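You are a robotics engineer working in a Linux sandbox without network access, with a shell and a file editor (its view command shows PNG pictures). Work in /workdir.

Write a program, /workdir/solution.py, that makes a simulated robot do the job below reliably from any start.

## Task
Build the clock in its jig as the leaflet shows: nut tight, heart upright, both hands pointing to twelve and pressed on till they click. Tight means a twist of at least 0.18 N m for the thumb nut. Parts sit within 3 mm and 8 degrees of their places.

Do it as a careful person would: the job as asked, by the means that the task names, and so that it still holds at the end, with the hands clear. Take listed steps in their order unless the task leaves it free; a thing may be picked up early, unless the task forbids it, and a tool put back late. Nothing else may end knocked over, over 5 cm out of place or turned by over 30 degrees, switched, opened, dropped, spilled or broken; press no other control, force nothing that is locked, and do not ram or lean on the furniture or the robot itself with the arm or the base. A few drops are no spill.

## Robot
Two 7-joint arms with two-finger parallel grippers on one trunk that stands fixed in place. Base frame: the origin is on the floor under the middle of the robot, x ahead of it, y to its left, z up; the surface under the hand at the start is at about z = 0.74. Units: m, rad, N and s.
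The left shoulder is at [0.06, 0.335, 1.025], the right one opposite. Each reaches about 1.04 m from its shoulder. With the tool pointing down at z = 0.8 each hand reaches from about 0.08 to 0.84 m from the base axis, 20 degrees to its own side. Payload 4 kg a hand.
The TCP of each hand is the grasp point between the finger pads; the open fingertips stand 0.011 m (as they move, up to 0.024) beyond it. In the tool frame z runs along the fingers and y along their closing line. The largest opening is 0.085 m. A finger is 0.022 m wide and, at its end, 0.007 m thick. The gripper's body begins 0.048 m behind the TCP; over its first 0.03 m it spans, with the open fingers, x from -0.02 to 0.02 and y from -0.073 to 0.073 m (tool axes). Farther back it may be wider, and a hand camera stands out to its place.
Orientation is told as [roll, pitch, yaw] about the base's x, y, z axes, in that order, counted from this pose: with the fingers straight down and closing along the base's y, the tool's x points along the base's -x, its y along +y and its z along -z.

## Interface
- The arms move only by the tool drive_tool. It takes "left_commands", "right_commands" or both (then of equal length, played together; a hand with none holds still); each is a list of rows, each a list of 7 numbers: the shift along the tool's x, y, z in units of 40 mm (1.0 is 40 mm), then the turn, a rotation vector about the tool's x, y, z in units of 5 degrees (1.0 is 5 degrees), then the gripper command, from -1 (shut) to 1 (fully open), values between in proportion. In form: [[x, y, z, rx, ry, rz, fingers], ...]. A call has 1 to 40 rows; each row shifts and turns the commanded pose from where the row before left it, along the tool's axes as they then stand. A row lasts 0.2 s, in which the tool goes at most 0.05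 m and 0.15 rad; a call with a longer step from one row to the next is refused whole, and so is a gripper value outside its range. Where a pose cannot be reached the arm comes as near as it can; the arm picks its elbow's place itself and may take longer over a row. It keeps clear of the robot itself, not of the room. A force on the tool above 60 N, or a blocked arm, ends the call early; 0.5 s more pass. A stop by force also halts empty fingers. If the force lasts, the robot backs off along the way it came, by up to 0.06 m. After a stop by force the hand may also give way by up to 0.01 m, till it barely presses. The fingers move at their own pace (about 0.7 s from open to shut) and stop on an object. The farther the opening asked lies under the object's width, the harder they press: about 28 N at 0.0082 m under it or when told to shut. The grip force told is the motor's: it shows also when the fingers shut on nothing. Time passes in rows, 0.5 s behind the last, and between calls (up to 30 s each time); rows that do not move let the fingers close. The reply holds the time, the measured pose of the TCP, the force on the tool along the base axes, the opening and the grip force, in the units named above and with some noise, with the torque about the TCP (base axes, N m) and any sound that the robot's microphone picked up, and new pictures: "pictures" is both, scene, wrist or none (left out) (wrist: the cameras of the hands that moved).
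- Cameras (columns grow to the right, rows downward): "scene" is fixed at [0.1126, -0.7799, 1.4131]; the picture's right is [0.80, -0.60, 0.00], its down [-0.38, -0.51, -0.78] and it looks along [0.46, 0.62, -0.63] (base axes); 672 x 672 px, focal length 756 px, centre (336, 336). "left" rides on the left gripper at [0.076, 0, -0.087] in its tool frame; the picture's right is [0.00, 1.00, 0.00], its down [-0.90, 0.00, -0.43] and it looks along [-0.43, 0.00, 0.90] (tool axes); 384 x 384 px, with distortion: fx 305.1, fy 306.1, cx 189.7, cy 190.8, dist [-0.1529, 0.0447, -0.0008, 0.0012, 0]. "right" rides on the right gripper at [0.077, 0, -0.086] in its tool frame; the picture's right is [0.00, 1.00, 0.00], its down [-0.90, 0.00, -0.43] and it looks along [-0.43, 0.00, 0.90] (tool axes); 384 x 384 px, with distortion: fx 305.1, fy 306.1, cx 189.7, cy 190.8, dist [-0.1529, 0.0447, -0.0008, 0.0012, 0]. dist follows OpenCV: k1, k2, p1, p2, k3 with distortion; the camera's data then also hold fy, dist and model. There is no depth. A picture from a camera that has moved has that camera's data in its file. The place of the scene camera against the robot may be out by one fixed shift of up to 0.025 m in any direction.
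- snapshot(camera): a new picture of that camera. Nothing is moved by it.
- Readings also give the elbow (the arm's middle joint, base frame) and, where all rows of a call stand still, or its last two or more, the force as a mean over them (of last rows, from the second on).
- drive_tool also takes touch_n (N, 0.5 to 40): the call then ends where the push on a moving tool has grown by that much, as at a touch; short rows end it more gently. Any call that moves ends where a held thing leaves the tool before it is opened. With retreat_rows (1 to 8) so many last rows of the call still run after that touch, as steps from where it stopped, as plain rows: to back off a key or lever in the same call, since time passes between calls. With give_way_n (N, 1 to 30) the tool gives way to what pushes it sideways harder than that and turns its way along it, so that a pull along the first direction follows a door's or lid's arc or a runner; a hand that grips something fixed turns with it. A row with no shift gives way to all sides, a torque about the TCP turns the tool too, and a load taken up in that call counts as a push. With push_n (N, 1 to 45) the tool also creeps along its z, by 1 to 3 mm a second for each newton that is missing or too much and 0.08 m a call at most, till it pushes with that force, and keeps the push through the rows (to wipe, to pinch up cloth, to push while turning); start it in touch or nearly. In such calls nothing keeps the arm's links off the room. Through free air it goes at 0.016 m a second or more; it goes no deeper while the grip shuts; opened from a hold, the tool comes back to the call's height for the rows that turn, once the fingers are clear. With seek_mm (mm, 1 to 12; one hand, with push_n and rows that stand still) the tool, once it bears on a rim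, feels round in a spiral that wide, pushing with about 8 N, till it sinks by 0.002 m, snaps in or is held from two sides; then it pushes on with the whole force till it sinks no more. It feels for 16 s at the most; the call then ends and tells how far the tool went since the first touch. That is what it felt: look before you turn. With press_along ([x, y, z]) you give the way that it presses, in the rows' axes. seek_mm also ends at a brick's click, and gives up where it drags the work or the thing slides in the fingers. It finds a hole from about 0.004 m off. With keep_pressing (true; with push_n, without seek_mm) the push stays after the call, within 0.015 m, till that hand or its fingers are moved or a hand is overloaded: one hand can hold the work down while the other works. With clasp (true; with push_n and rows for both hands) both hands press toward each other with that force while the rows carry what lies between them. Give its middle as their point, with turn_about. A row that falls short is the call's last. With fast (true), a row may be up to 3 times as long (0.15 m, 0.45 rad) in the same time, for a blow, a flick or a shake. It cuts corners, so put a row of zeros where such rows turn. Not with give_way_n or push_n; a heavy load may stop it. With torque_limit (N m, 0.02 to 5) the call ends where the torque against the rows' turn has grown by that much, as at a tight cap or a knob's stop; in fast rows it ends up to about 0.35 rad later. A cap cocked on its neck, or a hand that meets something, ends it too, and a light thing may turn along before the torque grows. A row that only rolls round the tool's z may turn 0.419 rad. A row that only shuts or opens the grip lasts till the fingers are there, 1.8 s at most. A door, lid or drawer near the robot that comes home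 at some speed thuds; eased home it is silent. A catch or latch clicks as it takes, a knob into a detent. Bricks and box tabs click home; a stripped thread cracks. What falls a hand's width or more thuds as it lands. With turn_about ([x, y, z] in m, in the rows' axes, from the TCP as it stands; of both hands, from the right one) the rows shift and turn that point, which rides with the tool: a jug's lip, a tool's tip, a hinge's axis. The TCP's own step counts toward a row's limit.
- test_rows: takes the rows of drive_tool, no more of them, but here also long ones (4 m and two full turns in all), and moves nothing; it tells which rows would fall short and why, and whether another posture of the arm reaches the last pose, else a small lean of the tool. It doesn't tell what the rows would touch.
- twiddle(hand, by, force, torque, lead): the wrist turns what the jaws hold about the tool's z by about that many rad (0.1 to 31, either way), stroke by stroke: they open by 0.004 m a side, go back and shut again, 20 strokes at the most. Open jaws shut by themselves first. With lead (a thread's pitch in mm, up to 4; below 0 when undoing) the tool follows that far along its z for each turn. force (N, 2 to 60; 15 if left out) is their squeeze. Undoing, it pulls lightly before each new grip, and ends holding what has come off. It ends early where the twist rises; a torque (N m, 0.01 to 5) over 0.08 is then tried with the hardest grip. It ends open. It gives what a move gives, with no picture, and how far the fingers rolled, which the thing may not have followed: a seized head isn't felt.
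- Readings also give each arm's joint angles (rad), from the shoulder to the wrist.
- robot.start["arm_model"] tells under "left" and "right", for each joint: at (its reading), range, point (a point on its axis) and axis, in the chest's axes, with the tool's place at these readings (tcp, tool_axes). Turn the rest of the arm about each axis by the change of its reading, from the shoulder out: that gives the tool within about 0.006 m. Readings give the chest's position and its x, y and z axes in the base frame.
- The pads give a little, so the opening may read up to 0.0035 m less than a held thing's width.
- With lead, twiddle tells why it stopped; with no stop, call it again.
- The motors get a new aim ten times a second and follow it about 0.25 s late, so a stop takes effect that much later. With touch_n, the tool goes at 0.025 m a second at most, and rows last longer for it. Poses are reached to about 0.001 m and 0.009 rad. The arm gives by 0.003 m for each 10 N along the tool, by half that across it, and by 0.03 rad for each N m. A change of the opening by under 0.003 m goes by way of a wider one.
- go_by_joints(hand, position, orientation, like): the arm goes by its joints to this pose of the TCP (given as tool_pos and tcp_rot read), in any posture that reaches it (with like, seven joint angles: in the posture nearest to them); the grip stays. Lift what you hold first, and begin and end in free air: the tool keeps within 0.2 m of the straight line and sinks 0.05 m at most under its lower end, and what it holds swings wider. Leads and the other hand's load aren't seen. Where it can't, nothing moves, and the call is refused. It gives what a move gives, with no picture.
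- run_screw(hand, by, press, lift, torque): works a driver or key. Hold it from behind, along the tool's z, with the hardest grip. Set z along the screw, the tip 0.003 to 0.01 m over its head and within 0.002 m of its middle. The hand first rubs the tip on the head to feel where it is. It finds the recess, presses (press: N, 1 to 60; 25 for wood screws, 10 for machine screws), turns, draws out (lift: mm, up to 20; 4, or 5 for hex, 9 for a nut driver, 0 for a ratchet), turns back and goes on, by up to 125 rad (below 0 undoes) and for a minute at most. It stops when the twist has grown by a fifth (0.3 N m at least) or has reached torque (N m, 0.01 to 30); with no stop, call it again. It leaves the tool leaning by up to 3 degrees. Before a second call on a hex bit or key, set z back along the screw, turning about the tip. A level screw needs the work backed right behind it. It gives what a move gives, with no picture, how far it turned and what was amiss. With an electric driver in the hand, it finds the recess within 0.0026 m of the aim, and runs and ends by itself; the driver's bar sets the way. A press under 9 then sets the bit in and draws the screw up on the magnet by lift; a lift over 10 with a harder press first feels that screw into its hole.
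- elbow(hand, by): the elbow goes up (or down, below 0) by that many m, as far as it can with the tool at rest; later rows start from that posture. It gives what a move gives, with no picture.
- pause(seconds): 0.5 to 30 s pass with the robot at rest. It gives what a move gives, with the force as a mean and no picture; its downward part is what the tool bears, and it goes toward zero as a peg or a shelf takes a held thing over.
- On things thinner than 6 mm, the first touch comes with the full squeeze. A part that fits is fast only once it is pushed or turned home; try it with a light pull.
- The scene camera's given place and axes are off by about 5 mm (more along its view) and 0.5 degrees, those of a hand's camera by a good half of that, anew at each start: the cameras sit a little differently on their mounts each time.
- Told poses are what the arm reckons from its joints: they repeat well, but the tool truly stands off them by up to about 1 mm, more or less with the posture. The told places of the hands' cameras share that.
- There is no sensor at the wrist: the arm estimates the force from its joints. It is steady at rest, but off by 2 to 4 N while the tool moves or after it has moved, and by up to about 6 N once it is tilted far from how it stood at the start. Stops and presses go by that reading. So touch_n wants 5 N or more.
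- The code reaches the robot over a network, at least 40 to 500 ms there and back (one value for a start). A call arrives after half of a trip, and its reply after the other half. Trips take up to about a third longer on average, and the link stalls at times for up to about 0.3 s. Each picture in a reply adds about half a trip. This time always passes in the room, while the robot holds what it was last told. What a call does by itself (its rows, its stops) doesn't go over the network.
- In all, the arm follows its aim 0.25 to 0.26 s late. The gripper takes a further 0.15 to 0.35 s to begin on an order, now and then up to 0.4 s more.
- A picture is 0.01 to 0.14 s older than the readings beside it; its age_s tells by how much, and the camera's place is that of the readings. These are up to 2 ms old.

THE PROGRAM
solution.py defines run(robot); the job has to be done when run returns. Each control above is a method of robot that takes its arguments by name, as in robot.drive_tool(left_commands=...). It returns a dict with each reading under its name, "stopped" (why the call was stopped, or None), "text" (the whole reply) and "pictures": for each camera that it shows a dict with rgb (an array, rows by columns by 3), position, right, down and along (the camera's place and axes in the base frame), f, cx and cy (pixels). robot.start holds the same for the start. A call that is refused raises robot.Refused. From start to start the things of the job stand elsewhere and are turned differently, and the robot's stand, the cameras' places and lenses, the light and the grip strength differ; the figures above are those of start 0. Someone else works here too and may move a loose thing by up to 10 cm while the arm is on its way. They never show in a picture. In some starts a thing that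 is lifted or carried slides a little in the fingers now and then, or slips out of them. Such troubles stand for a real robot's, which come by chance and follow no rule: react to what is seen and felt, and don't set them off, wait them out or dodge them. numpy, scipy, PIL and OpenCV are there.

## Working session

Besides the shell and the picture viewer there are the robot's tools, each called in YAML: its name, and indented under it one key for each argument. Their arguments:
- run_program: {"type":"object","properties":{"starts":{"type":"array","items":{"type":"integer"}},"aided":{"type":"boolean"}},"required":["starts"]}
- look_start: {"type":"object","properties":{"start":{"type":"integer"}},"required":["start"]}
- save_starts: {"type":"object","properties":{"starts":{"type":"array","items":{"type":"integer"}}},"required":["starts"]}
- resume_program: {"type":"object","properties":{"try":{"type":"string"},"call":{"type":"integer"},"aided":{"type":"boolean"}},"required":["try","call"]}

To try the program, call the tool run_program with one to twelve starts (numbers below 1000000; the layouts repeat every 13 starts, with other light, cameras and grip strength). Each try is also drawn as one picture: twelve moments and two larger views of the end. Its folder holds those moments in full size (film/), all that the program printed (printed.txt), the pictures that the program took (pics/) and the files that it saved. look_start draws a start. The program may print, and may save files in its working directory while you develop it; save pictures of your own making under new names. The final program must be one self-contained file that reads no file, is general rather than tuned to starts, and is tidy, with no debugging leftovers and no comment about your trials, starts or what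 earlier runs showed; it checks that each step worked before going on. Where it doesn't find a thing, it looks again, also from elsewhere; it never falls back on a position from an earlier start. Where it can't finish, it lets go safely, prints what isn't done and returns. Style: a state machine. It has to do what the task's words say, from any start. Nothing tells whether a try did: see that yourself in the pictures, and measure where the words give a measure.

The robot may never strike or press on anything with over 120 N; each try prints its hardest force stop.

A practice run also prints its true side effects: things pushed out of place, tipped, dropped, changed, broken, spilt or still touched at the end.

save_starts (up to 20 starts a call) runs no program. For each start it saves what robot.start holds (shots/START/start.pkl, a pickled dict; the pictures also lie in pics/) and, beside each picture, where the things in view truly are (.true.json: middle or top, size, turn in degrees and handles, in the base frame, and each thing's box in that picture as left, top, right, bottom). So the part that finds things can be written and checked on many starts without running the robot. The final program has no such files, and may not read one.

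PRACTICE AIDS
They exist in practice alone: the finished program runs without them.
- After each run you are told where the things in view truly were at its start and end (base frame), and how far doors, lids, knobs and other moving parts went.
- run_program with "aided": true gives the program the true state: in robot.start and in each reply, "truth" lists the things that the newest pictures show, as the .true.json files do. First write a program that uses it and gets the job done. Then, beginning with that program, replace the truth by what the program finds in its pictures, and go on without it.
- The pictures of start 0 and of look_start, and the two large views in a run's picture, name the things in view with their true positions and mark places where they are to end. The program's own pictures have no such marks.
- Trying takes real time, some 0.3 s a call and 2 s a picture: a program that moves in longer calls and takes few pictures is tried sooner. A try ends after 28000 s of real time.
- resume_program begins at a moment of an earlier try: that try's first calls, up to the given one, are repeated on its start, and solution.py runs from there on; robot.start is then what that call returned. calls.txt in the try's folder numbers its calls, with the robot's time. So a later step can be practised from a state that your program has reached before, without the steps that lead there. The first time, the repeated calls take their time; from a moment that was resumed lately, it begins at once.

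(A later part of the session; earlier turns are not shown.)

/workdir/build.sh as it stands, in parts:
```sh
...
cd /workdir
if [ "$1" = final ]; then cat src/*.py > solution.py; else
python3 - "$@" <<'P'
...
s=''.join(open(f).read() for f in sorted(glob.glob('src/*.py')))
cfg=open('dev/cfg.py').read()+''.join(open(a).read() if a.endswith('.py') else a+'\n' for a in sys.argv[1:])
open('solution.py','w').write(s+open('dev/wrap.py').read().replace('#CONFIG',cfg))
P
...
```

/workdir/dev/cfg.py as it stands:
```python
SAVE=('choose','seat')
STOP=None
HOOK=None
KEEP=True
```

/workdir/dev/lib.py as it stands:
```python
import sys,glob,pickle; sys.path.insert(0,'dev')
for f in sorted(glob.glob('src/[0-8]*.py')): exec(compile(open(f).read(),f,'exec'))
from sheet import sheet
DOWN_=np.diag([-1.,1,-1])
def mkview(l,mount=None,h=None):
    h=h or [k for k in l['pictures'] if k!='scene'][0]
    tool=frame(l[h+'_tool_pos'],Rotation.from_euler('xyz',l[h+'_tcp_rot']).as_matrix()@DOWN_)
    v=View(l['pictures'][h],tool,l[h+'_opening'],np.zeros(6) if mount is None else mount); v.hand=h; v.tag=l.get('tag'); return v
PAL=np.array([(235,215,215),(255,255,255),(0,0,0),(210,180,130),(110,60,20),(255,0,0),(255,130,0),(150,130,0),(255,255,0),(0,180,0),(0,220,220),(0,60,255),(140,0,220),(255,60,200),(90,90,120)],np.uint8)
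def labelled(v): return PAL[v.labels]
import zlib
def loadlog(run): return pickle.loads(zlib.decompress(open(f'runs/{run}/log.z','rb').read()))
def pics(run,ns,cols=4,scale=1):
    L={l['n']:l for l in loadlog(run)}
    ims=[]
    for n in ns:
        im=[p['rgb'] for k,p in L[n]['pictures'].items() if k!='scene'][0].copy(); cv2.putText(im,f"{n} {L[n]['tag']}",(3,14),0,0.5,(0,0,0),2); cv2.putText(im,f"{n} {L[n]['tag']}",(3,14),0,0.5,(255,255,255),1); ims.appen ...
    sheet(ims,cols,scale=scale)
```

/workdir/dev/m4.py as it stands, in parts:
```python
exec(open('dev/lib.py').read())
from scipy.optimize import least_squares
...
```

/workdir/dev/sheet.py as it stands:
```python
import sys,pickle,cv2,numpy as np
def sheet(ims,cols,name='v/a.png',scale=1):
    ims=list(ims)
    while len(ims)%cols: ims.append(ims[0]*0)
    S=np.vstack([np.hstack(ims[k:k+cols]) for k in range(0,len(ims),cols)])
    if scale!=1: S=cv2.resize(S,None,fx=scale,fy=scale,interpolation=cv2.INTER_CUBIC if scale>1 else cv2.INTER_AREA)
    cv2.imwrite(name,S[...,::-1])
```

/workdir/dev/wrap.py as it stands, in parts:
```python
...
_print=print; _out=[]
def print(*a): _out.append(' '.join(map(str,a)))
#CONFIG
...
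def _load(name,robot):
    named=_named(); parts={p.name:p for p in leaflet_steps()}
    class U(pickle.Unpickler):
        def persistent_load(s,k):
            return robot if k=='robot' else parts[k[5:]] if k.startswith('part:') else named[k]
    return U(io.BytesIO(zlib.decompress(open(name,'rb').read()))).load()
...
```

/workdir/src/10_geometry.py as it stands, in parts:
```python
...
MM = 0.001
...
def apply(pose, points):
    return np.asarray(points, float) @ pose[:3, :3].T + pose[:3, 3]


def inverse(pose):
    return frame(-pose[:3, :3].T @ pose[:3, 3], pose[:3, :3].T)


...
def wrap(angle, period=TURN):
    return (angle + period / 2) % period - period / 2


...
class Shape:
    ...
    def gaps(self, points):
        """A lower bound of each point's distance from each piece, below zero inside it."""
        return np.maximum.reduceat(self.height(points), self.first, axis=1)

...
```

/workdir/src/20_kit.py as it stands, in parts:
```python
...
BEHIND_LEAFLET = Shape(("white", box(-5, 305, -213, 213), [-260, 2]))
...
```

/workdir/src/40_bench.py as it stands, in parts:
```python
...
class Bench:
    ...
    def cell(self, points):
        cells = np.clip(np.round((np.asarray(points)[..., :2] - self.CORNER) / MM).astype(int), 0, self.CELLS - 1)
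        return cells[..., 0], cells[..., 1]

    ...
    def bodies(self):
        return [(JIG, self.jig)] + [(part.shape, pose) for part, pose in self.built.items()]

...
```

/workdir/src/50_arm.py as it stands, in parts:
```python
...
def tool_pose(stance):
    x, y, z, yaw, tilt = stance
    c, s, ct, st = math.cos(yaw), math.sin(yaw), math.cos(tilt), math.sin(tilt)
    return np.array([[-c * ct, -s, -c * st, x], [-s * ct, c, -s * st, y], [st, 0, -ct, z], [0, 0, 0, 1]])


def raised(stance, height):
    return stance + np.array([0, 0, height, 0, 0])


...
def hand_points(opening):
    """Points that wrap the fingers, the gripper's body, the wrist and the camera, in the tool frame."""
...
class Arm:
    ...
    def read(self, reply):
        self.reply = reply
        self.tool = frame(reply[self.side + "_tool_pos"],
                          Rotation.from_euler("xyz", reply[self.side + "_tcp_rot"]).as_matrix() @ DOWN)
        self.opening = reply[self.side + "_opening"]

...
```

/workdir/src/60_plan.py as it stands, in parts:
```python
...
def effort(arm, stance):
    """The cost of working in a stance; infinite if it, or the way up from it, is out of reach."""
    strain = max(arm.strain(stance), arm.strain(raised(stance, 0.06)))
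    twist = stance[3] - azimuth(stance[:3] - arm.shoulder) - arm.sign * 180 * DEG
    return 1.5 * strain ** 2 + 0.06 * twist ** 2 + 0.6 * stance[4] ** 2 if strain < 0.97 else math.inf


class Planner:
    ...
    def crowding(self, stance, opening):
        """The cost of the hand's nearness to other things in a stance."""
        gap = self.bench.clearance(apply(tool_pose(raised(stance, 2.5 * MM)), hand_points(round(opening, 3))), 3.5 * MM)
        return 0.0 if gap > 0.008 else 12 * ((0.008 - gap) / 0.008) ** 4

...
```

```bash
cd /workdir; for r in $(ls runs | tail -1); do echo $r; cat runs/$r/debug.txt | grep -v '^left\|^chest' | cut -c1-400; done
```

```text
011_start1
   #79 t452.2 twiddle {'hand': 'right', 'by': 10, 'force': 15, 'torque': 0.25, 'lead': 1.0} [ 614.  -179.2  811.6] F [-0.3, -0.8, 0.8] op 0.0376 fingers rolled: 1.833 | strokes: 3 | stopped: the twist at the wrist rose to the torque asked for
time_s: 452.2
right_tool_pos: [0.614, -0.1792, 0.8116]
right_tcp_rot: [0.0, 0.0, 2.206]
right_wrist_force: [-0.3, -0.8, 0.8]
right_mean force: [-0.45, -0.47, 1.05]
right_wrist_torque: [0.2, -0.01, 0.06]
right_opening: 0.0376
right_grip_force: 0.1
right_joint angles: [0.393, 0.857, 0.243, 1.339, -0.222, 0.972, -1.042]
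right_elbow: [0.3571, -0.2129, 1.299]
fingers rolled: 1.833
strokes: 3
stopped: the twist at the wrist rose to the torque asked for
{'stopped': 'the twist at the wrist rose to the torque asked for', 'time_s': 452.2, 'left_tool_pos': [0.3597, 0.5196, 1.0197], 'left_tcp_rot': [0.0, -0.002, -2.792], 'left_wrist_force': [-1.5, 1.0, 0.4], 'left_mean force': [-1.38, 0.9, 0.35], 'left_wrist_torque': [-0.41, -0.38, -0.06], 'left_opening': 0.0852, 'left_grip_force': 0.1, 'left_joint angles': [-0.597, 0.148, -0.035, 1.787, 0.007, 1.21, 
   #80 t464.3 twiddle {'hand': 'right', 'by': 10, 'force': 15, 'torque': 0.25, 'lead': 1.0} [ 613.7 -178.5  811.7] F [0.8, -0.8, 0.8] op 0.0355 fingers rolled: 0.035 | strokes: 2 | stopped: the twist at the wrist rose to the torque asked for
time_s: 464.3
right_tool_pos: [0.6137, -0.1785, 0.8117]
right_tcp_rot: [0.0, 0.0, 2.131]
right_wrist_force: [0.8, -0.8, 0.8]
right_mean force: [0.64, -0.66, 0.49]
right_wrist_torque: [0.17, 0.2, 0.06]
right_opening: 0.0355
right_grip_force: 0.0
right_joint angles: [0.405, 0.859, 0.262, 1.339, -0.239, 0.976, -1.107]
right_elbow: [0.3558, -0.21, 1.299]
fingers rolled: 0.035
strokes: 2
stopped: the twist at the wrist rose to the torque asked for
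{'stopped': 'the twist at the wrist rose to the torque asked for', 'time_s': 464.3, 'left_tool_pos': [0.3597, 0.5196, 1.0197], 'left_tcp_rot': [0.0, -0.002, -2.792], 'left_wrist_force': [-0.9, 0.6, 0.8], 'left_mean force': [-0.92, 0.74, 0.66], 'left_wrist_torque': [-0.34, -0.38, -0.19], 'left_opening': 0.0852, 'left_grip_force': 0.1, 'left_joint angles': [-0.597, 0.148, -0.035, 1.787, 0.007, 1.21,
   #82 t466.8 drive_tool {'torque_limit': 0.15} [ 613.7 -178.4  811.7] F [-0.5, -0.1, 0.0] op 0.0236 stopped in row 3 (right): the torque grew by the amount asked
turned -0.004000000000000448 [0.09, 0.07, 0.03]
   #86 t472.4 drive_tool {'torque_limit': 0.22} [ 613.6 -178.4  811.8] F [0.5, 0.8, 1.4] op 0.0236 stopped in row 3 (right): the torque grew by the amount asked
turned 0.0 [0.01, 0.22, 0.11]
   #91 fit NUT (613.4,-179.4,785.0 yaw6.0 lean0.0) ag 0.71 d[ 0.6 -0.1 -0.8] w[0.  0.  6.6]
#91 t480.0 locate hour hand (682)
   #93 search hour hand (708.6,-68.6,741.0 yaw-179.8 lean0.0) iou 0.91 ag 0.95 paint blue 0.8s
#93 t486.6 plan hour hand (691)
   cost 1.37 right grasp[708.6,-68.6,766.8,-168,0] put[680.0,-390.0,765.8,-300,0] w15.8 op24.8 final False 0.6s
#93 t486.6 grasp hour hand (692)
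   #94 fit HOUR_HAND (708.5,-66.4,741.0 yaw177.7 lean0.0) ag 0.12 d[-0.1  2.2  0. ] w[-0.   0.  -2.4]
the hour hand is no longer where it was
   opening 24.8 tool-put 
#94 t489.9 locate hour hand (696)
   #97 search hour hand (755.9,-94.3,742.0 yaw174.2 lean0.0) iou 0.92 ag 0.98 paint blue 0.7s
#97 t496.7 plan hour hand (706)
   cost 1.66 right grasp[757.2,-94.2,769.5,-174,12] put[679.3,-391.2,767.5,-300,12] w15.8 op24.8 final False 0.3s
#97 t496.7 grasp hour hand (706)
   #98 fit HOUR_HAND (755.9,-93.8,742.0 yaw174.3 lean0.0) ag 0.99 d[ 0.   0.5 -0. ] w[0.  0.  0.1]
   opening 15.1 tool-put 
#101 t506.5 set_down hour hand (718)
   #102 hold d[0.6 0.3 0.5] w[-0.   1.3  0. ] lean 1 ag 0.80 0.7s truth-fit [0.  0.1 1.2] tilt 0 yaw -0
#105 t519.8 locate hour hand (736)
   #107 search hour hand (680.2,-390.7,740.8 yaw47.0 lean0.0) iou 0.92 ag 0.92 paint blue 0.8s
#107 t526.9 plan hour hand (745)
   cost 4.34 right grasp[674.9,-396.5,768.3,-133,12] put[605.0,-179.2,823.8,-181,12] w15.8 op24.8 final True 0.2s
#107 t526.9 grasp hour hand (745)
   #108 fit HOUR_HAND (680.2,-390.3,740.9 yaw47.3 lean0.0) ag 0.96 d[-0.1  0.5  0. ] w[-0.  -0.   0.3]
   opening 15.6 tool-put 
#111 t537.5 align hour hand (756)
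   #112 hold d[ 0.2  0.3 -0.9] w[ 0.3  1.7 -0.1] lean 2 ag 0.90 0.8s truth-fit [-0.4  0.6  1.6] tilt 0 yaw 0
   #112 fit DIAL (613.7,-179.1,765.9 yaw-0.9 lean0.0) ag 0.98 d[0.9 0.2 0.1] w[ 0.   0.  -0.4]
#113 t543.4 seat hour hand (765)
   #114 t546.7 drive_tool {'touch_n': 6} [ 606.4 -179.6  823.6] F [-0.6, -0.5, 2.2] op 0.0156 heard: snap | stopped in row 10 (right): TOUCH
   #115 t548.3 drive_tool {'push_n': 8} [ 606.5 -179.5  823.5] F [-3.0, -1.2, 8.8] op 0.0156 
   #116 t549.9 drive_tool {'push_n': 20} [ 607.  -179.3  821.2] F [-6.3, -3.7, 17.3] op 0.0156 
   opening 15.6 tool-put [ 0.7 -0.7 -1.9]
#116 t549.9 check hour hand (775)
   #118 fit HOUR_HAND (614.1,-179.8,797.7 yaw-0.4 lean0.0) ag 0.94 d[ 1.3 -0.5  1.4] w[0.  0.  0.2]
#118 t554.1 locate minute hand (782)
   #121 search minute hand (506.4,-289.6,737.1 yaw129.3 lean0.0) iou 0.90 ag 0.79 paint red 1.3s
#121 t566.9 plan minute hand (797)
   cost 1.93 right grasp[506.4,-289.6,762.8,-63,0] put[612.8,-179.3,833.1,-193,0] w15.8 op24.8 final True 0.2s
#121 t566.9 grasp minute hand (798)
   #124 fit MINUTE_HAND (505.2,-289.1,737.2 yaw128.5 lean0.0) ag 0.77 d[-1.2  0.6  0.1] w[ 0.  -0.  -0.9]
   opening 15.6 tool-put 
#127 t588.6 align minute hand (818)
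   #128 hold d[ 2.7  0.7 -3.9] w[ 0.3  1.  -0.7] lean 1 ag 0.74 0.6s truth-fit [-0.5 -0.6  2.3] tilt 0 yaw 1
   #128 fit DIAL (614.0,-179.1,765.9 yaw-0.5 lean0.0) ag 0.98 d[1.1 0.2 0.1] w[0.  0.  0.1]
#129 t596.3 seat minute hand (832)
   #130 t599.0 drive_tool {'touch_n': 6} [ 612.  -178.   836.9] F [-1.1, -1.3, 1.8] op 0.0156 stopped in row 8 (right): TOUCH
   #131 t600.5 drive_tool {'push_n': 8} [ 612.9 -177.7  836.5] F [-1.4, -1.8, 6.9] op 0.0156 
   #132 t604.8 drive_tool {'push_n': 10, 'seek_mm': 4} [ 612.1 -179.5  830.7] F [-1.5, 1.0, 1.6] op 0.0156 the right tool went since the first touch: [-0.001, -0.0019, -0.0057] | heard: snap | stopped in row 4 (right): it sank and bears again, or is held from two sides
   #133 t606.4 drive_tool {'push_n': 8} [ 612.4 -179.5  830.6] F [-3.4, -0.1, 7.9] op 0.0156 
   #134 t608.1 drive_tool {'push_n': 20} [ 613.6 -179.5  828.4] F [-5.2, -2.5, 19.4] op 0.0156 
   opening 15.6 tool-put [ 1.5 -1.5 -2.1]
#134 t608.1 check minute hand (854)
   #136 fit MINUTE_HAND (615.1,-180.2,808.5 yaw-0.1 lean0.0) ag 0.81 d[ 2.3 -0.9  1.2] w[0.  0.  0.5]
#136 t612.3 finish  (860)
```

```bash
cd /workdir; ls runs/011_start1; cat > dev/off.py <<'E'
import sys,glob,os
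sys.path.insert(0,'dev')
_src=''.join(open(f).read() for f in sorted(glob.glob('src/*.py')))
exec(compile(_src,'src','exec'))
_w=open('dev/wrap.py').read().replace('#CONFIG',open('dev/cfg.py').read()).replace("def print(*a): _out.append(' '.join(map(str,a)))","")
exec(compile(_w,'wrap','exec'))
exec(open('dev/lib.py').read().split('\n',2)[2])
np.set_printoptions(suppress=True,linewidth=170)
def state(run,n): return _load(f'runs/{run}/state_{n:04d}.z',None)
def showmap(b,name='v/a.png',marks=()):
    im=PAL[b.bench.labels].copy()
    for m in marks: cv2.circle(im,tuple(map(int,b.bench.cell(m)))[::-1],6,(255,0,255),2)
    cv2.imwrite(name,im[::-1,::-1,::-1][100:,100:-100])
E
cat > dev/t4.py <<'E'
exec(open('dev/off.py').read())
b=state('011_start1',113); m=b.move
print(m.cost,b.planner.crowding(m.put,m.width+.006),b.planner.crowding(m.grasp,m.opening),effort(m.arm,m.put),effort(m.arm,m.grasp))
pts=apply(tool_pose(raised(m.put,2.5*MM)),hand_points(0.022))
for sh,p in b.bench.bodies():
    g=sh.gaps(apply(inverse(p),pts)); i,j=np.unravel_index(g.argmin(),g.shape); print(sh.paints[0],g.min(),j,hand_points(0.022)[i])
print(BEHIND_LEAFLET.gaps(apply(inverse(b.bench.leaflet),pts)).min())
showmap(b)
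E
python3 dev/t4.py
```

```text
calls.txt
debug.txt
film
film.png
log.z
pics
printed.txt
solution.py
state_0091.z
state_0113.z
state_0118.z
state_0129.z
state_0136.z
tiles0.png
4.3382629869458205 9.60566799132787 0.0 0.024656757128886722 0.07699900019981806
wood 0.030610561445713308 2 [-0.011       0.011       0.01814545]
black 0.007350034167289616 3 [0.0055     0.011      0.01214545]
wood 0.014680541984255915 3 [-0.011       0.011       0.02414545]
brass 0.00018941589346710766 0 [-0.0055      0.011       0.02414545]
0.18064007447316505
```

View /workdir/v/a.png

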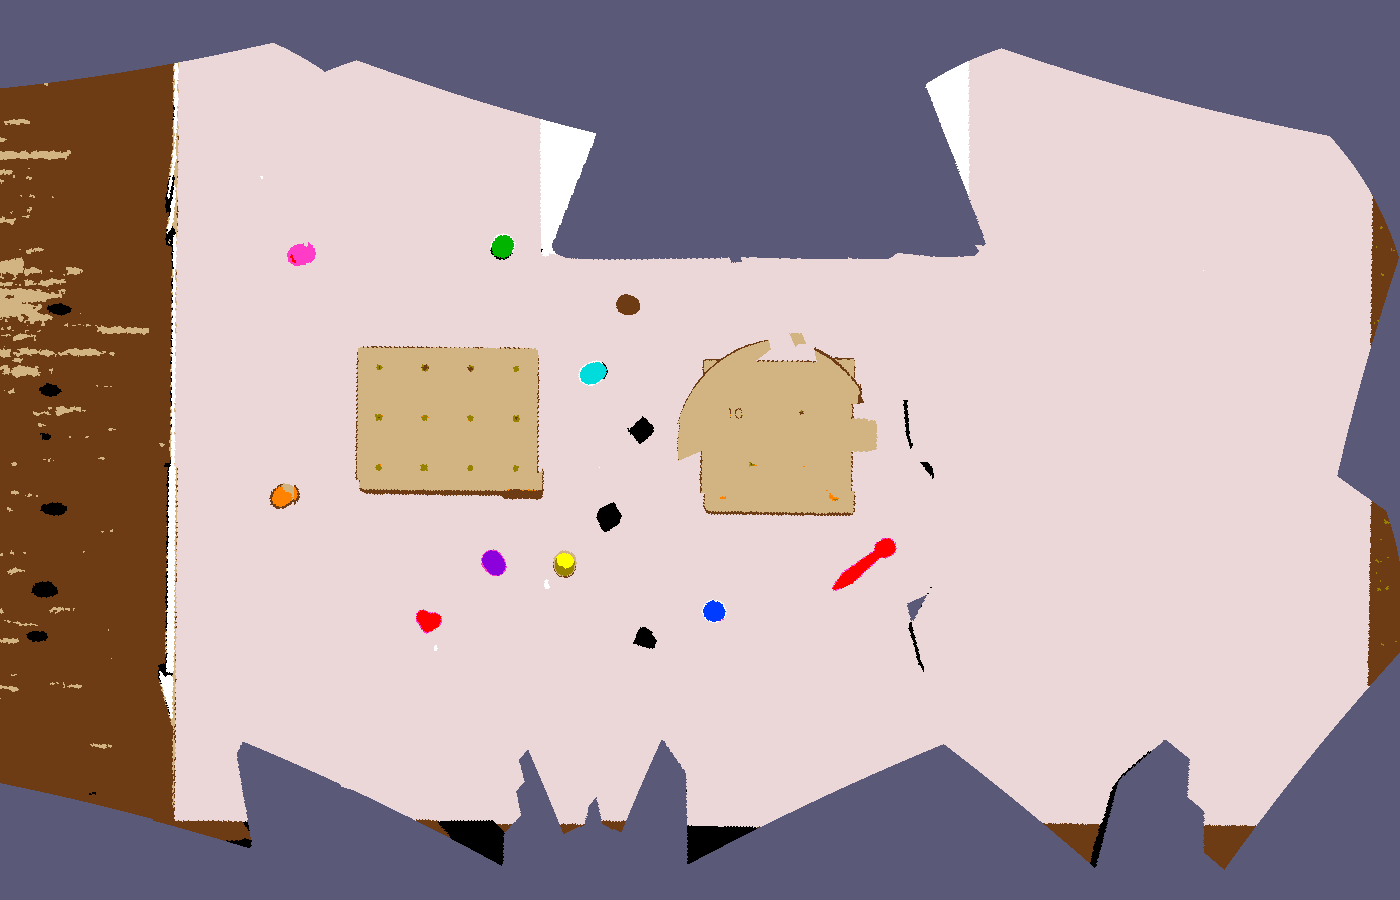

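```bash
cd /workdir && ls && wc -l src/*.py dev/*.py && cat build.sh && cat src/10_geometry.py src/20_kit.py
```

```text
build.sh
dev
pics
runs
shots
solution.py
src
start0
v
   163 src/10_geometry.py
   139 src/20_kit.py
   141 src/30_vision.py
   195 src/35_fit.py
   165 src/40_bench.py
   223 src/50_arm.py
   177 src/60_plan.py
   303 src/80_build.py
    40 dev/ba.py
    41 dev/base0.py
    31 dev/cam.py
     4 dev/cfg.py
    38 dev/col.py
    41 dev/e1.py
    23 dev/e2.py
    51 dev/e3.py
    18 dev/lib.py
    16 dev/m1.py
    39 dev/m2.py
    19 dev/m3.py
    35 dev/m4.py
    69 dev/meas.py
    16 dev/o1.py
    22 dev/o2.py
    13 dev/off.py
     2 dev/p.py
     7 dev/sheet.py
     9 dev/t1.py
    36 dev/t2.py
    11 dev/t3.py
     8 dev/t4.py
   130 dev/wrap.py
    14 dev/x1.py
    15 dev/x2.py
  2254 total
#!/bin/bash
# usage: build.sh final | build.sh [extra config file]
cd /workdir
if [ "$1" = final ]; then cat src/*.py > solution.py; else
python3 - "$@" <<'P'
import sys,glob
s=''.join(open(f).read() for f in sorted(glob.glob('src/*.py')))
cfg=open('dev/cfg.py').read()+''.join(open(a).read() if a.endswith('.py') else a+'\n' for a in sys.argv[1:])
open('solution.py','w').write(s+open('dev/wrap.py').read().replace('#CONFIG',cfg))
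P
fi
python3 -c "import ast;ast.parse(open('/workdir/solution.py').read())" && wc -l solution.py
import itertools
import math
from dataclasses import dataclass
from enum import Enum, auto
from functools import cache, cached_property

import cv2
import numpy as np
from scipy.spatial.transform import Rotation

MM = 0.001
DEG = math.pi / 180
TURN = 2 * math.pi
X, Y, Z = np.eye(3)


# ---------------------------------------------------------------- geometry

def spin(vector):
    """Rotation matrix of a rotation vector."""
    return cv2.Rodrigues(np.asarray(vector, float))[0]


def spin_vector(rotation):
    """Rotation vector of a rotation matrix."""
    return Rotation.from_matrix(rotation).as_rotvec()


def frame(origin=(0, 0, 0), axes=None):
    """A 4 x 4 pose."""
    pose = np.eye(4)
    pose[:3, 3] = origin
    if axes is not None:
        pose[:3, :3] = axes
    return pose


def upright(x, y, z, yaw=0.0):
    return frame((x, y, z), spin(Z * yaw))


def apply(pose, points):
    return np.asarray(points, float) @ pose[:3, :3].T + pose[:3, 3]


def inverse(pose):
    return frame(-pose[:3, :3].T @ pose[:3, 3], pose[:3, :3].T)


def azimuth(vector):
    return math.atan2(vector[1], vector[0])


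def heading(angle):
    return np.array([math.cos(angle), math.sin(angle), 0.0])


def wrap(angle, period=TURN):
    return (angle + period / 2) % period - period / 2


def lean(pose):
    """Angle between a pose's z and the vertical."""
    return math.acos(np.clip(pose[2, 2], -1, 1))


def norm(vector):
    return float(np.linalg.norm(vector))


def unit(vectors):
    return vectors / np.maximum(np.linalg.norm(vectors, axis=-1, keepdims=True), 1e-12)


def ring(radius, x=0.0, y=0.0, corners=32):
    angles = np.arange(corners) * TURN / corners
    return np.c_[x + radius * np.cos(angles), y + radius * np.sin(angles)]


def box(x0, x1, y0, y1):
    return np.array([[x0, y0], [x1, y0], [x1, y1], [x0, y1]], float)


def square(side, x=0.0, y=0.0):
    return box(x - side / 2, x + side / 2, y - side / 2, y + side / 2)


class Shape:
    """A body made of convex pieces.

    A piece is (paint, outline, levels), in mm: an anticlockwise outline, raised through levels
    that are a height or a (height, scale of the outline).
    """

    def __init__(self, *pieces):
        self.paints = [piece[0] for piece in pieces]
        self.corners, planes, ends, faces, owner = [], [], [], [], []
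        for index, (_, outline, levels) in enumerate(pieces):
            outline = np.asarray(outline, float)
            middle, n, first = outline.mean(0), len(outline), sum(map(len, planes))
            levels = [level if isinstance(level, tuple) else (level, 1.0) for level in levels]
            low = np.array([np.c_[middle + (outline - middle) * s, np.full(n, z)] for z, s in levels]) * MM
            beside = np.roll(low, -1, 1)
            normals = unit(np.cross(beside[:-1] - low[:-1], low[1:] - low[:-1])).reshape(-1, 3)
            sides = np.c_[normals, -(normals * low[:-1].reshape(-1, 3)).sum(1)]
            planes.append(np.vstack([sides, [0, 0, -1, low[0, 0, 2]], [0, 0, 1, -low[-1, 0, 2]]]))
            side = first + np.arange(len(sides)).reshape(-1, n)
            band = np.vstack([np.full(n, first + len(sides)), side, np.full(n, first + len(sides) + 1)])
            ends += [np.stack([low, beside], 2).reshape(-1, 2, 3), np.stack([low[:-1], low[1:]], 2).reshape(-1, 2, 3)]
            faces += [np.c_[band[:-1].ravel(), band[1:].ravel()], np.c_[side.ravel(), np.roll(side, 1, 1).ravel()]]
            owner += [index] * (2 * len(sides) + n)
            self.corners.append(low.reshape(-1, 3))
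        self.first = np.cumsum([0] + [len(p) for p in planes[:-1]])
        self.planes, self.ends, self.faces = np.vstack(planes), np.vstack(ends), np.vstack(faces)
        self.owner = np.array(owner)
        self.sharp = (self.planes[self.faces[:, 0], :3] * self.planes[self.faces[:, 1], :3]).sum(1) < 0.5
        self.points = np.vstack(self.corners)
        self.middle = self.corners[0].mean(0)
        self.radius = np.linalg.norm(self.points[:, :2], axis=1).max()

    @cached_property
    def wire(self):
        """Points along all edges, 3 mm apart or so."""
        shares = np.linspace(0, 1, 24)[:, None, None]
        points = (self.ends[:, 0] * shares + self.ends[:, 1] * (1 - shares)).reshape(-1, 3)
        return points[np.unique(np.round(points / (3 * MM)), axis=0, return_index=True)[1]]

    def height(self, points):
        """Signed distance of points from every face's plane."""
        return points @ self.planes[:, :3].T + self.planes[:, 3]

    def gaps(self, points):
        """A lower bound of each point's distance from each piece, below zero inside it."""
        return np.maximum.reduceat(self.height(points), self.first, axis=1)

    def hides(self, eye, points, swell=-0.05 * MM):
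        """Whether the body stands between the eye and each point."""
        start, end = self.height(eye[None]) - swell, self.height(points) - swell
        crossing = start / np.where(np.abs(start - end) < 1e-12, 1e-12, start - end)
        enter = np.where(start > 0, np.where(end < 0, crossing, 2.0), 0.0)
        leave = np.where((start <= 0) & (end > 0), crossing, 1.0)
        return (np.maximum.reduceat(enter, self.first, axis=1)
                < np.minimum.reduceat(leave, self.first, axis=1)).any(1)

    def edges(self, eye, spacing):
        """Evenly spaced places on the edges that the eye sees: (edge numbers, fractions along them)."""
        front = (self.height(eye[None])[0] > 0)[self.faces]
        seen = np.flatnonzero((front[:, 0] != front[:, 1]) | (front.all(1) & self.sharp))
        along = self.ends[seen, 1] - self.ends[seen, 0]
        length = np.linalg.norm(np.cross(along, unit(self.ends[seen, 0] - eye)), axis=1) + 1e-9
        total = np.cumsum(length)
        marks = np.arange(spacing / 2, total[-1], spacing)
        which = np.searchsorted(total, marks)
        edge, fraction = seen[which], 1 - (total[which] - marks) / length[which]
        points = self.on_edges(edge, fraction)
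        gaps = self.gaps(points)
        gaps[np.arange(len(edge)), self.owner[edge]] = 1.0
        keep = (gaps.min(1) > 0.05 * MM) & ~self.hides(eye, points)
        return edge[keep], fraction[keep]

    def on_edges(self, edge, fraction):
        return self.ends[edge, 0] + (self.ends[edge, 1] - self.ends[edge, 0]) * fraction[:, None]


# ---------------------------------------------------------------- the kit
# Each body has its origin under its middle, z up and x toward twelve o'clock. Sizes are in mm.

def stem(outline):
    return "wood", outline, [(0, 0.75), 1.2, 9]


def lobe(side):
    points = np.vstack([ring(6, 3.3, side * 5.75, 24), [-11, 0]])
    return "red", cv2.convexHull(np.float32(points))[:, 0], [8.5, 22]


def clock_hand(paint, height, width, length):
    blade = [(3, -2.5), (0.7 * length, -width), (length, 0), (0.7 * length, width), (3, 2.5)]
    return [(paint, ring(7.9), [0, height]), (paint, blade, [1.5, 3.3])]


def hole(outline, height):
    return "hole", outline, [height + 0.06, height + 0.1]


def hour_place(hour):
    return 80 * heading(-hour * 30 * DEG)[:2]


def jig_shape():
    pieces = [("wood", square(149), [0, 10]), ("wood", box(-36.3, -28.6, -28.6, 28.6), [10, 20]),
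              ("steel", ring(2.3, -46, 0, 12), [10, 35])]
    for side in (1, -1):
        pieces.append(("white", box(-11, 11, *sorted((side * 74, side * 95))), [0, 2.5]))
        pieces.append(("wood", box(28.6, 36.3, *sorted((side * 9.7, side * 28.6))), [10, 20]))
        for end in (1, -1):
            pieces.append(("wood", box(*sorted((end * 14.3, end * 36.3)), *sorted((side * 28.6, side * 36.3))), [10, 20]))
            pieces.append(("wood", ring(8, end * 56, side * 56, 24), [10, 26]))
    return Shape(*pieces)


def dial_shape():
    holes = [hole(ring(3.9, *hour_place(h), 16) if h % 3 else square(7.95, *hour_place(h)), 10) for h in range(12)]
    return Shape(("wood", ring(100, corners=72), [0, 10]), ("yellow", ring(21), [9.5, 19.3]),
                 hole(ring(3.2, -46, 0, 16), 10), hole(ring(4.1, corners=16), 19.3), *holes)


JIG, DIAL = jig_shape(), dial_shape()
PLAIN_DIAL = Shape(("wood", ring(100, corners=72), [0, 10]), ("yellow", ring(21), [9.5, 19.3]))
BOARD = Shape(("wood", box(-70, 70, -90, 90), [0, 14]),
              *(hole(ring(3.9, x, y, 16), 14) for x in (-50, 0, 50) for y in (-69, -23, 23, 69)))
LEAFLET = Shape(("white", box(0, 297, -210, 210), [-3, 0]))
BEHIND_LEAFLET = Shape(("white", box(-5, 305, -213, 213), [-260, 2]))
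LEAFLET_FROM_JIG = frame((0.194, 0, 0), spin(Y * -60 * DEG))
MOVEMENT = Shape(("black", square(56), [0, 16.3]), ("black", box(27, 44, -8.5, 8.5), [0, 4]),
                 ("brass", ring(4, corners=12), [16, 43]), ("white", ring(2.8, corners=12), [42, 57]),
                 ("brass", ring(1.4, corners=8), [56, 62]))
NUT = Shape(("brass", ring(13, corners=12), [0, 9.3]), hole(ring(4.1, corners=16), 9.3))
SQUARE = Shape(("black", square(17.8), [8.5, 22]), stem(square(7.6)))
HEART = Shape(lobe(1), lobe(-1), stem(square(7.6)))
HOUR_HAND = Shape(*clock_hand("blue", 10, 7.75, 46), hole(ring(2.3, corners=12), 10))
MINUTE_HAND = Shape(*clock_hand("red", 12.5, 5.8, 67))


def round_peg(paint):
    return Shape((paint, ring(9.9), [8.5, 21.3, (23.3, 0.82)]), stem(ring(3.85, corners=16)))


def tipped(directions, leans):
    """The turns of a part that leans by each angle toward each of its own directions; both in degrees."""
    return [spin(heading((direction + 90) * DEG) * angle * DEG) for angle in leans
            for direction in directions[:1 if angle in (0, 180) else None]]


@dataclass
class Grip:
    """A way for the pads to hold a part."""

    angle: float            # direction (degrees) of the closing line in the part; None if any will do
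    band: tuple             # the pads touch between these heights (mm)
    pieces: tuple = (0,)    # the pieces of its shape that they touch
    anchor: tuple = (0, 0)  # the middle of the touch (mm), seen from above
    seats: bool = True      # whether it can be seated so


@dataclass(eq=False)
class Part:
    name: str
    kind: str
    shape: Shape
    period: float           # the turn about its axis after which it is the same; 0 if it is round
    rests: list             # the ways it can lie
    grips: list
    tilts: tuple            # least and most tilt (degrees) of the tool that seats it
    seat: float             # height (mm) of its place above the underside of the dial
    entry: float            # how far (mm) above its place it first meets the clock
    force: float            # the push (N) that takes it home
    basin: float = 45       # let go leaning by less than this (degrees), it comes to rest upright
    hour: int = 0

    @property
    def paint(self):
        return self.shape.paints[0]

    def span(self, grip, turn):
        """From where to where the part, so turned in the tool frame, reaches along the closing line."""
        across = np.vstack([self.shape.corners[piece] for piece in grip.pieces]) @ turn[1]
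        return across.min(), across.max()

    def difference(self, one, other):
        """Angle between two poses, the part's symmetry left out."""
        tip = math.acos(np.clip(one[:3, 2] @ other[:3, 2], -1, 1))
        if not self.period:
            return tip
        return max(tip, abs(wrap(azimuth(other[:3, :3].T @ one[:3, 0]), self.period)))


def peg(name, shape, period, sides, grips, hour):
    return Part(f"{name} peg at {hour}", "peg", shape, period, tipped(sides, (0, 48, 90, 180)), grips,
                tilts=(-35, 40), seat=1.5, entry=8.5, force=10, basin=3, hour=hour)


def hand(name, shape, height, seat):
    grips = [Grip(angle, (0, height)) for angle in (78, 90, 102)] + [Grip(0, (-0.6, 5.4), (0, 1), seats=False)]
    return Part(name, "hand", shape, TURN, tipped([90, -90], [0, 90, 180]), grips,
                tilts=(-12, 32), seat=seat, entry=45.7 - seat, force=20, basin=35)


def leaflet_steps():
    """The parts in the order in which the leaflet adds them."""
    edges = [Grip(90 - angle, (0, 16.3), anchor=20 * side * heading(angle * DEG)[:2], seats=False)
             for angle in (0, 90) for side in (1, -1)]
    colours = (("teal", 5), ("green", 4), ("yellow", 2), ("orange", 1), ("brown", 11), ("pink", 10), ("purple", 8), ("blue", 7))
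    return [Part("movement", "movement", MOVEMENT, TURN, tipped([90, 180, 270], [0, 90]) + tipped([0, 90, 180, 270], [122]),
                 [Grip(90, (0, 16.3)), *edges], tilts=(-12, 32), seat=-16.3, entry=10, force=8),
            Part("dial", "dial", DIAL, TURN, [], [Grip(None, (10, 19.3), (1,))], tilts=(-12, 25), seat=0, entry=45.7, force=8),
            Part("thumb nut", "nut", NUT, TURN / 12, tipped([15], [0, 90]), [Grip(angle, (0, 9.3)) for angle in range(15, 180, 30)],
                 tilts=(-25, 32), seat=25.3, entry=20.4, force=4),
            *(peg("square", SQUARE, TURN / 4, [0], [Grip(angle, (8.5, 22)) for angle in (0, 90)], hour) for hour in (3, 6, 9)),
            peg("heart", HEART, TURN, range(0, 360, 45), [Grip(angle, (8.5, 22), (0, 1)) for angle in (0, 45, 90, 135)], 12),
            *(peg(paint, round_peg(paint), 0, [0], [Grip(None, (8.5, 21.3))], hour) for paint, hour in colours),
            hand("hour hand", HOUR_HAND, 10, 30.5), hand("minute hand", MINUTE_HAND, 12.5, 41.5)]
```

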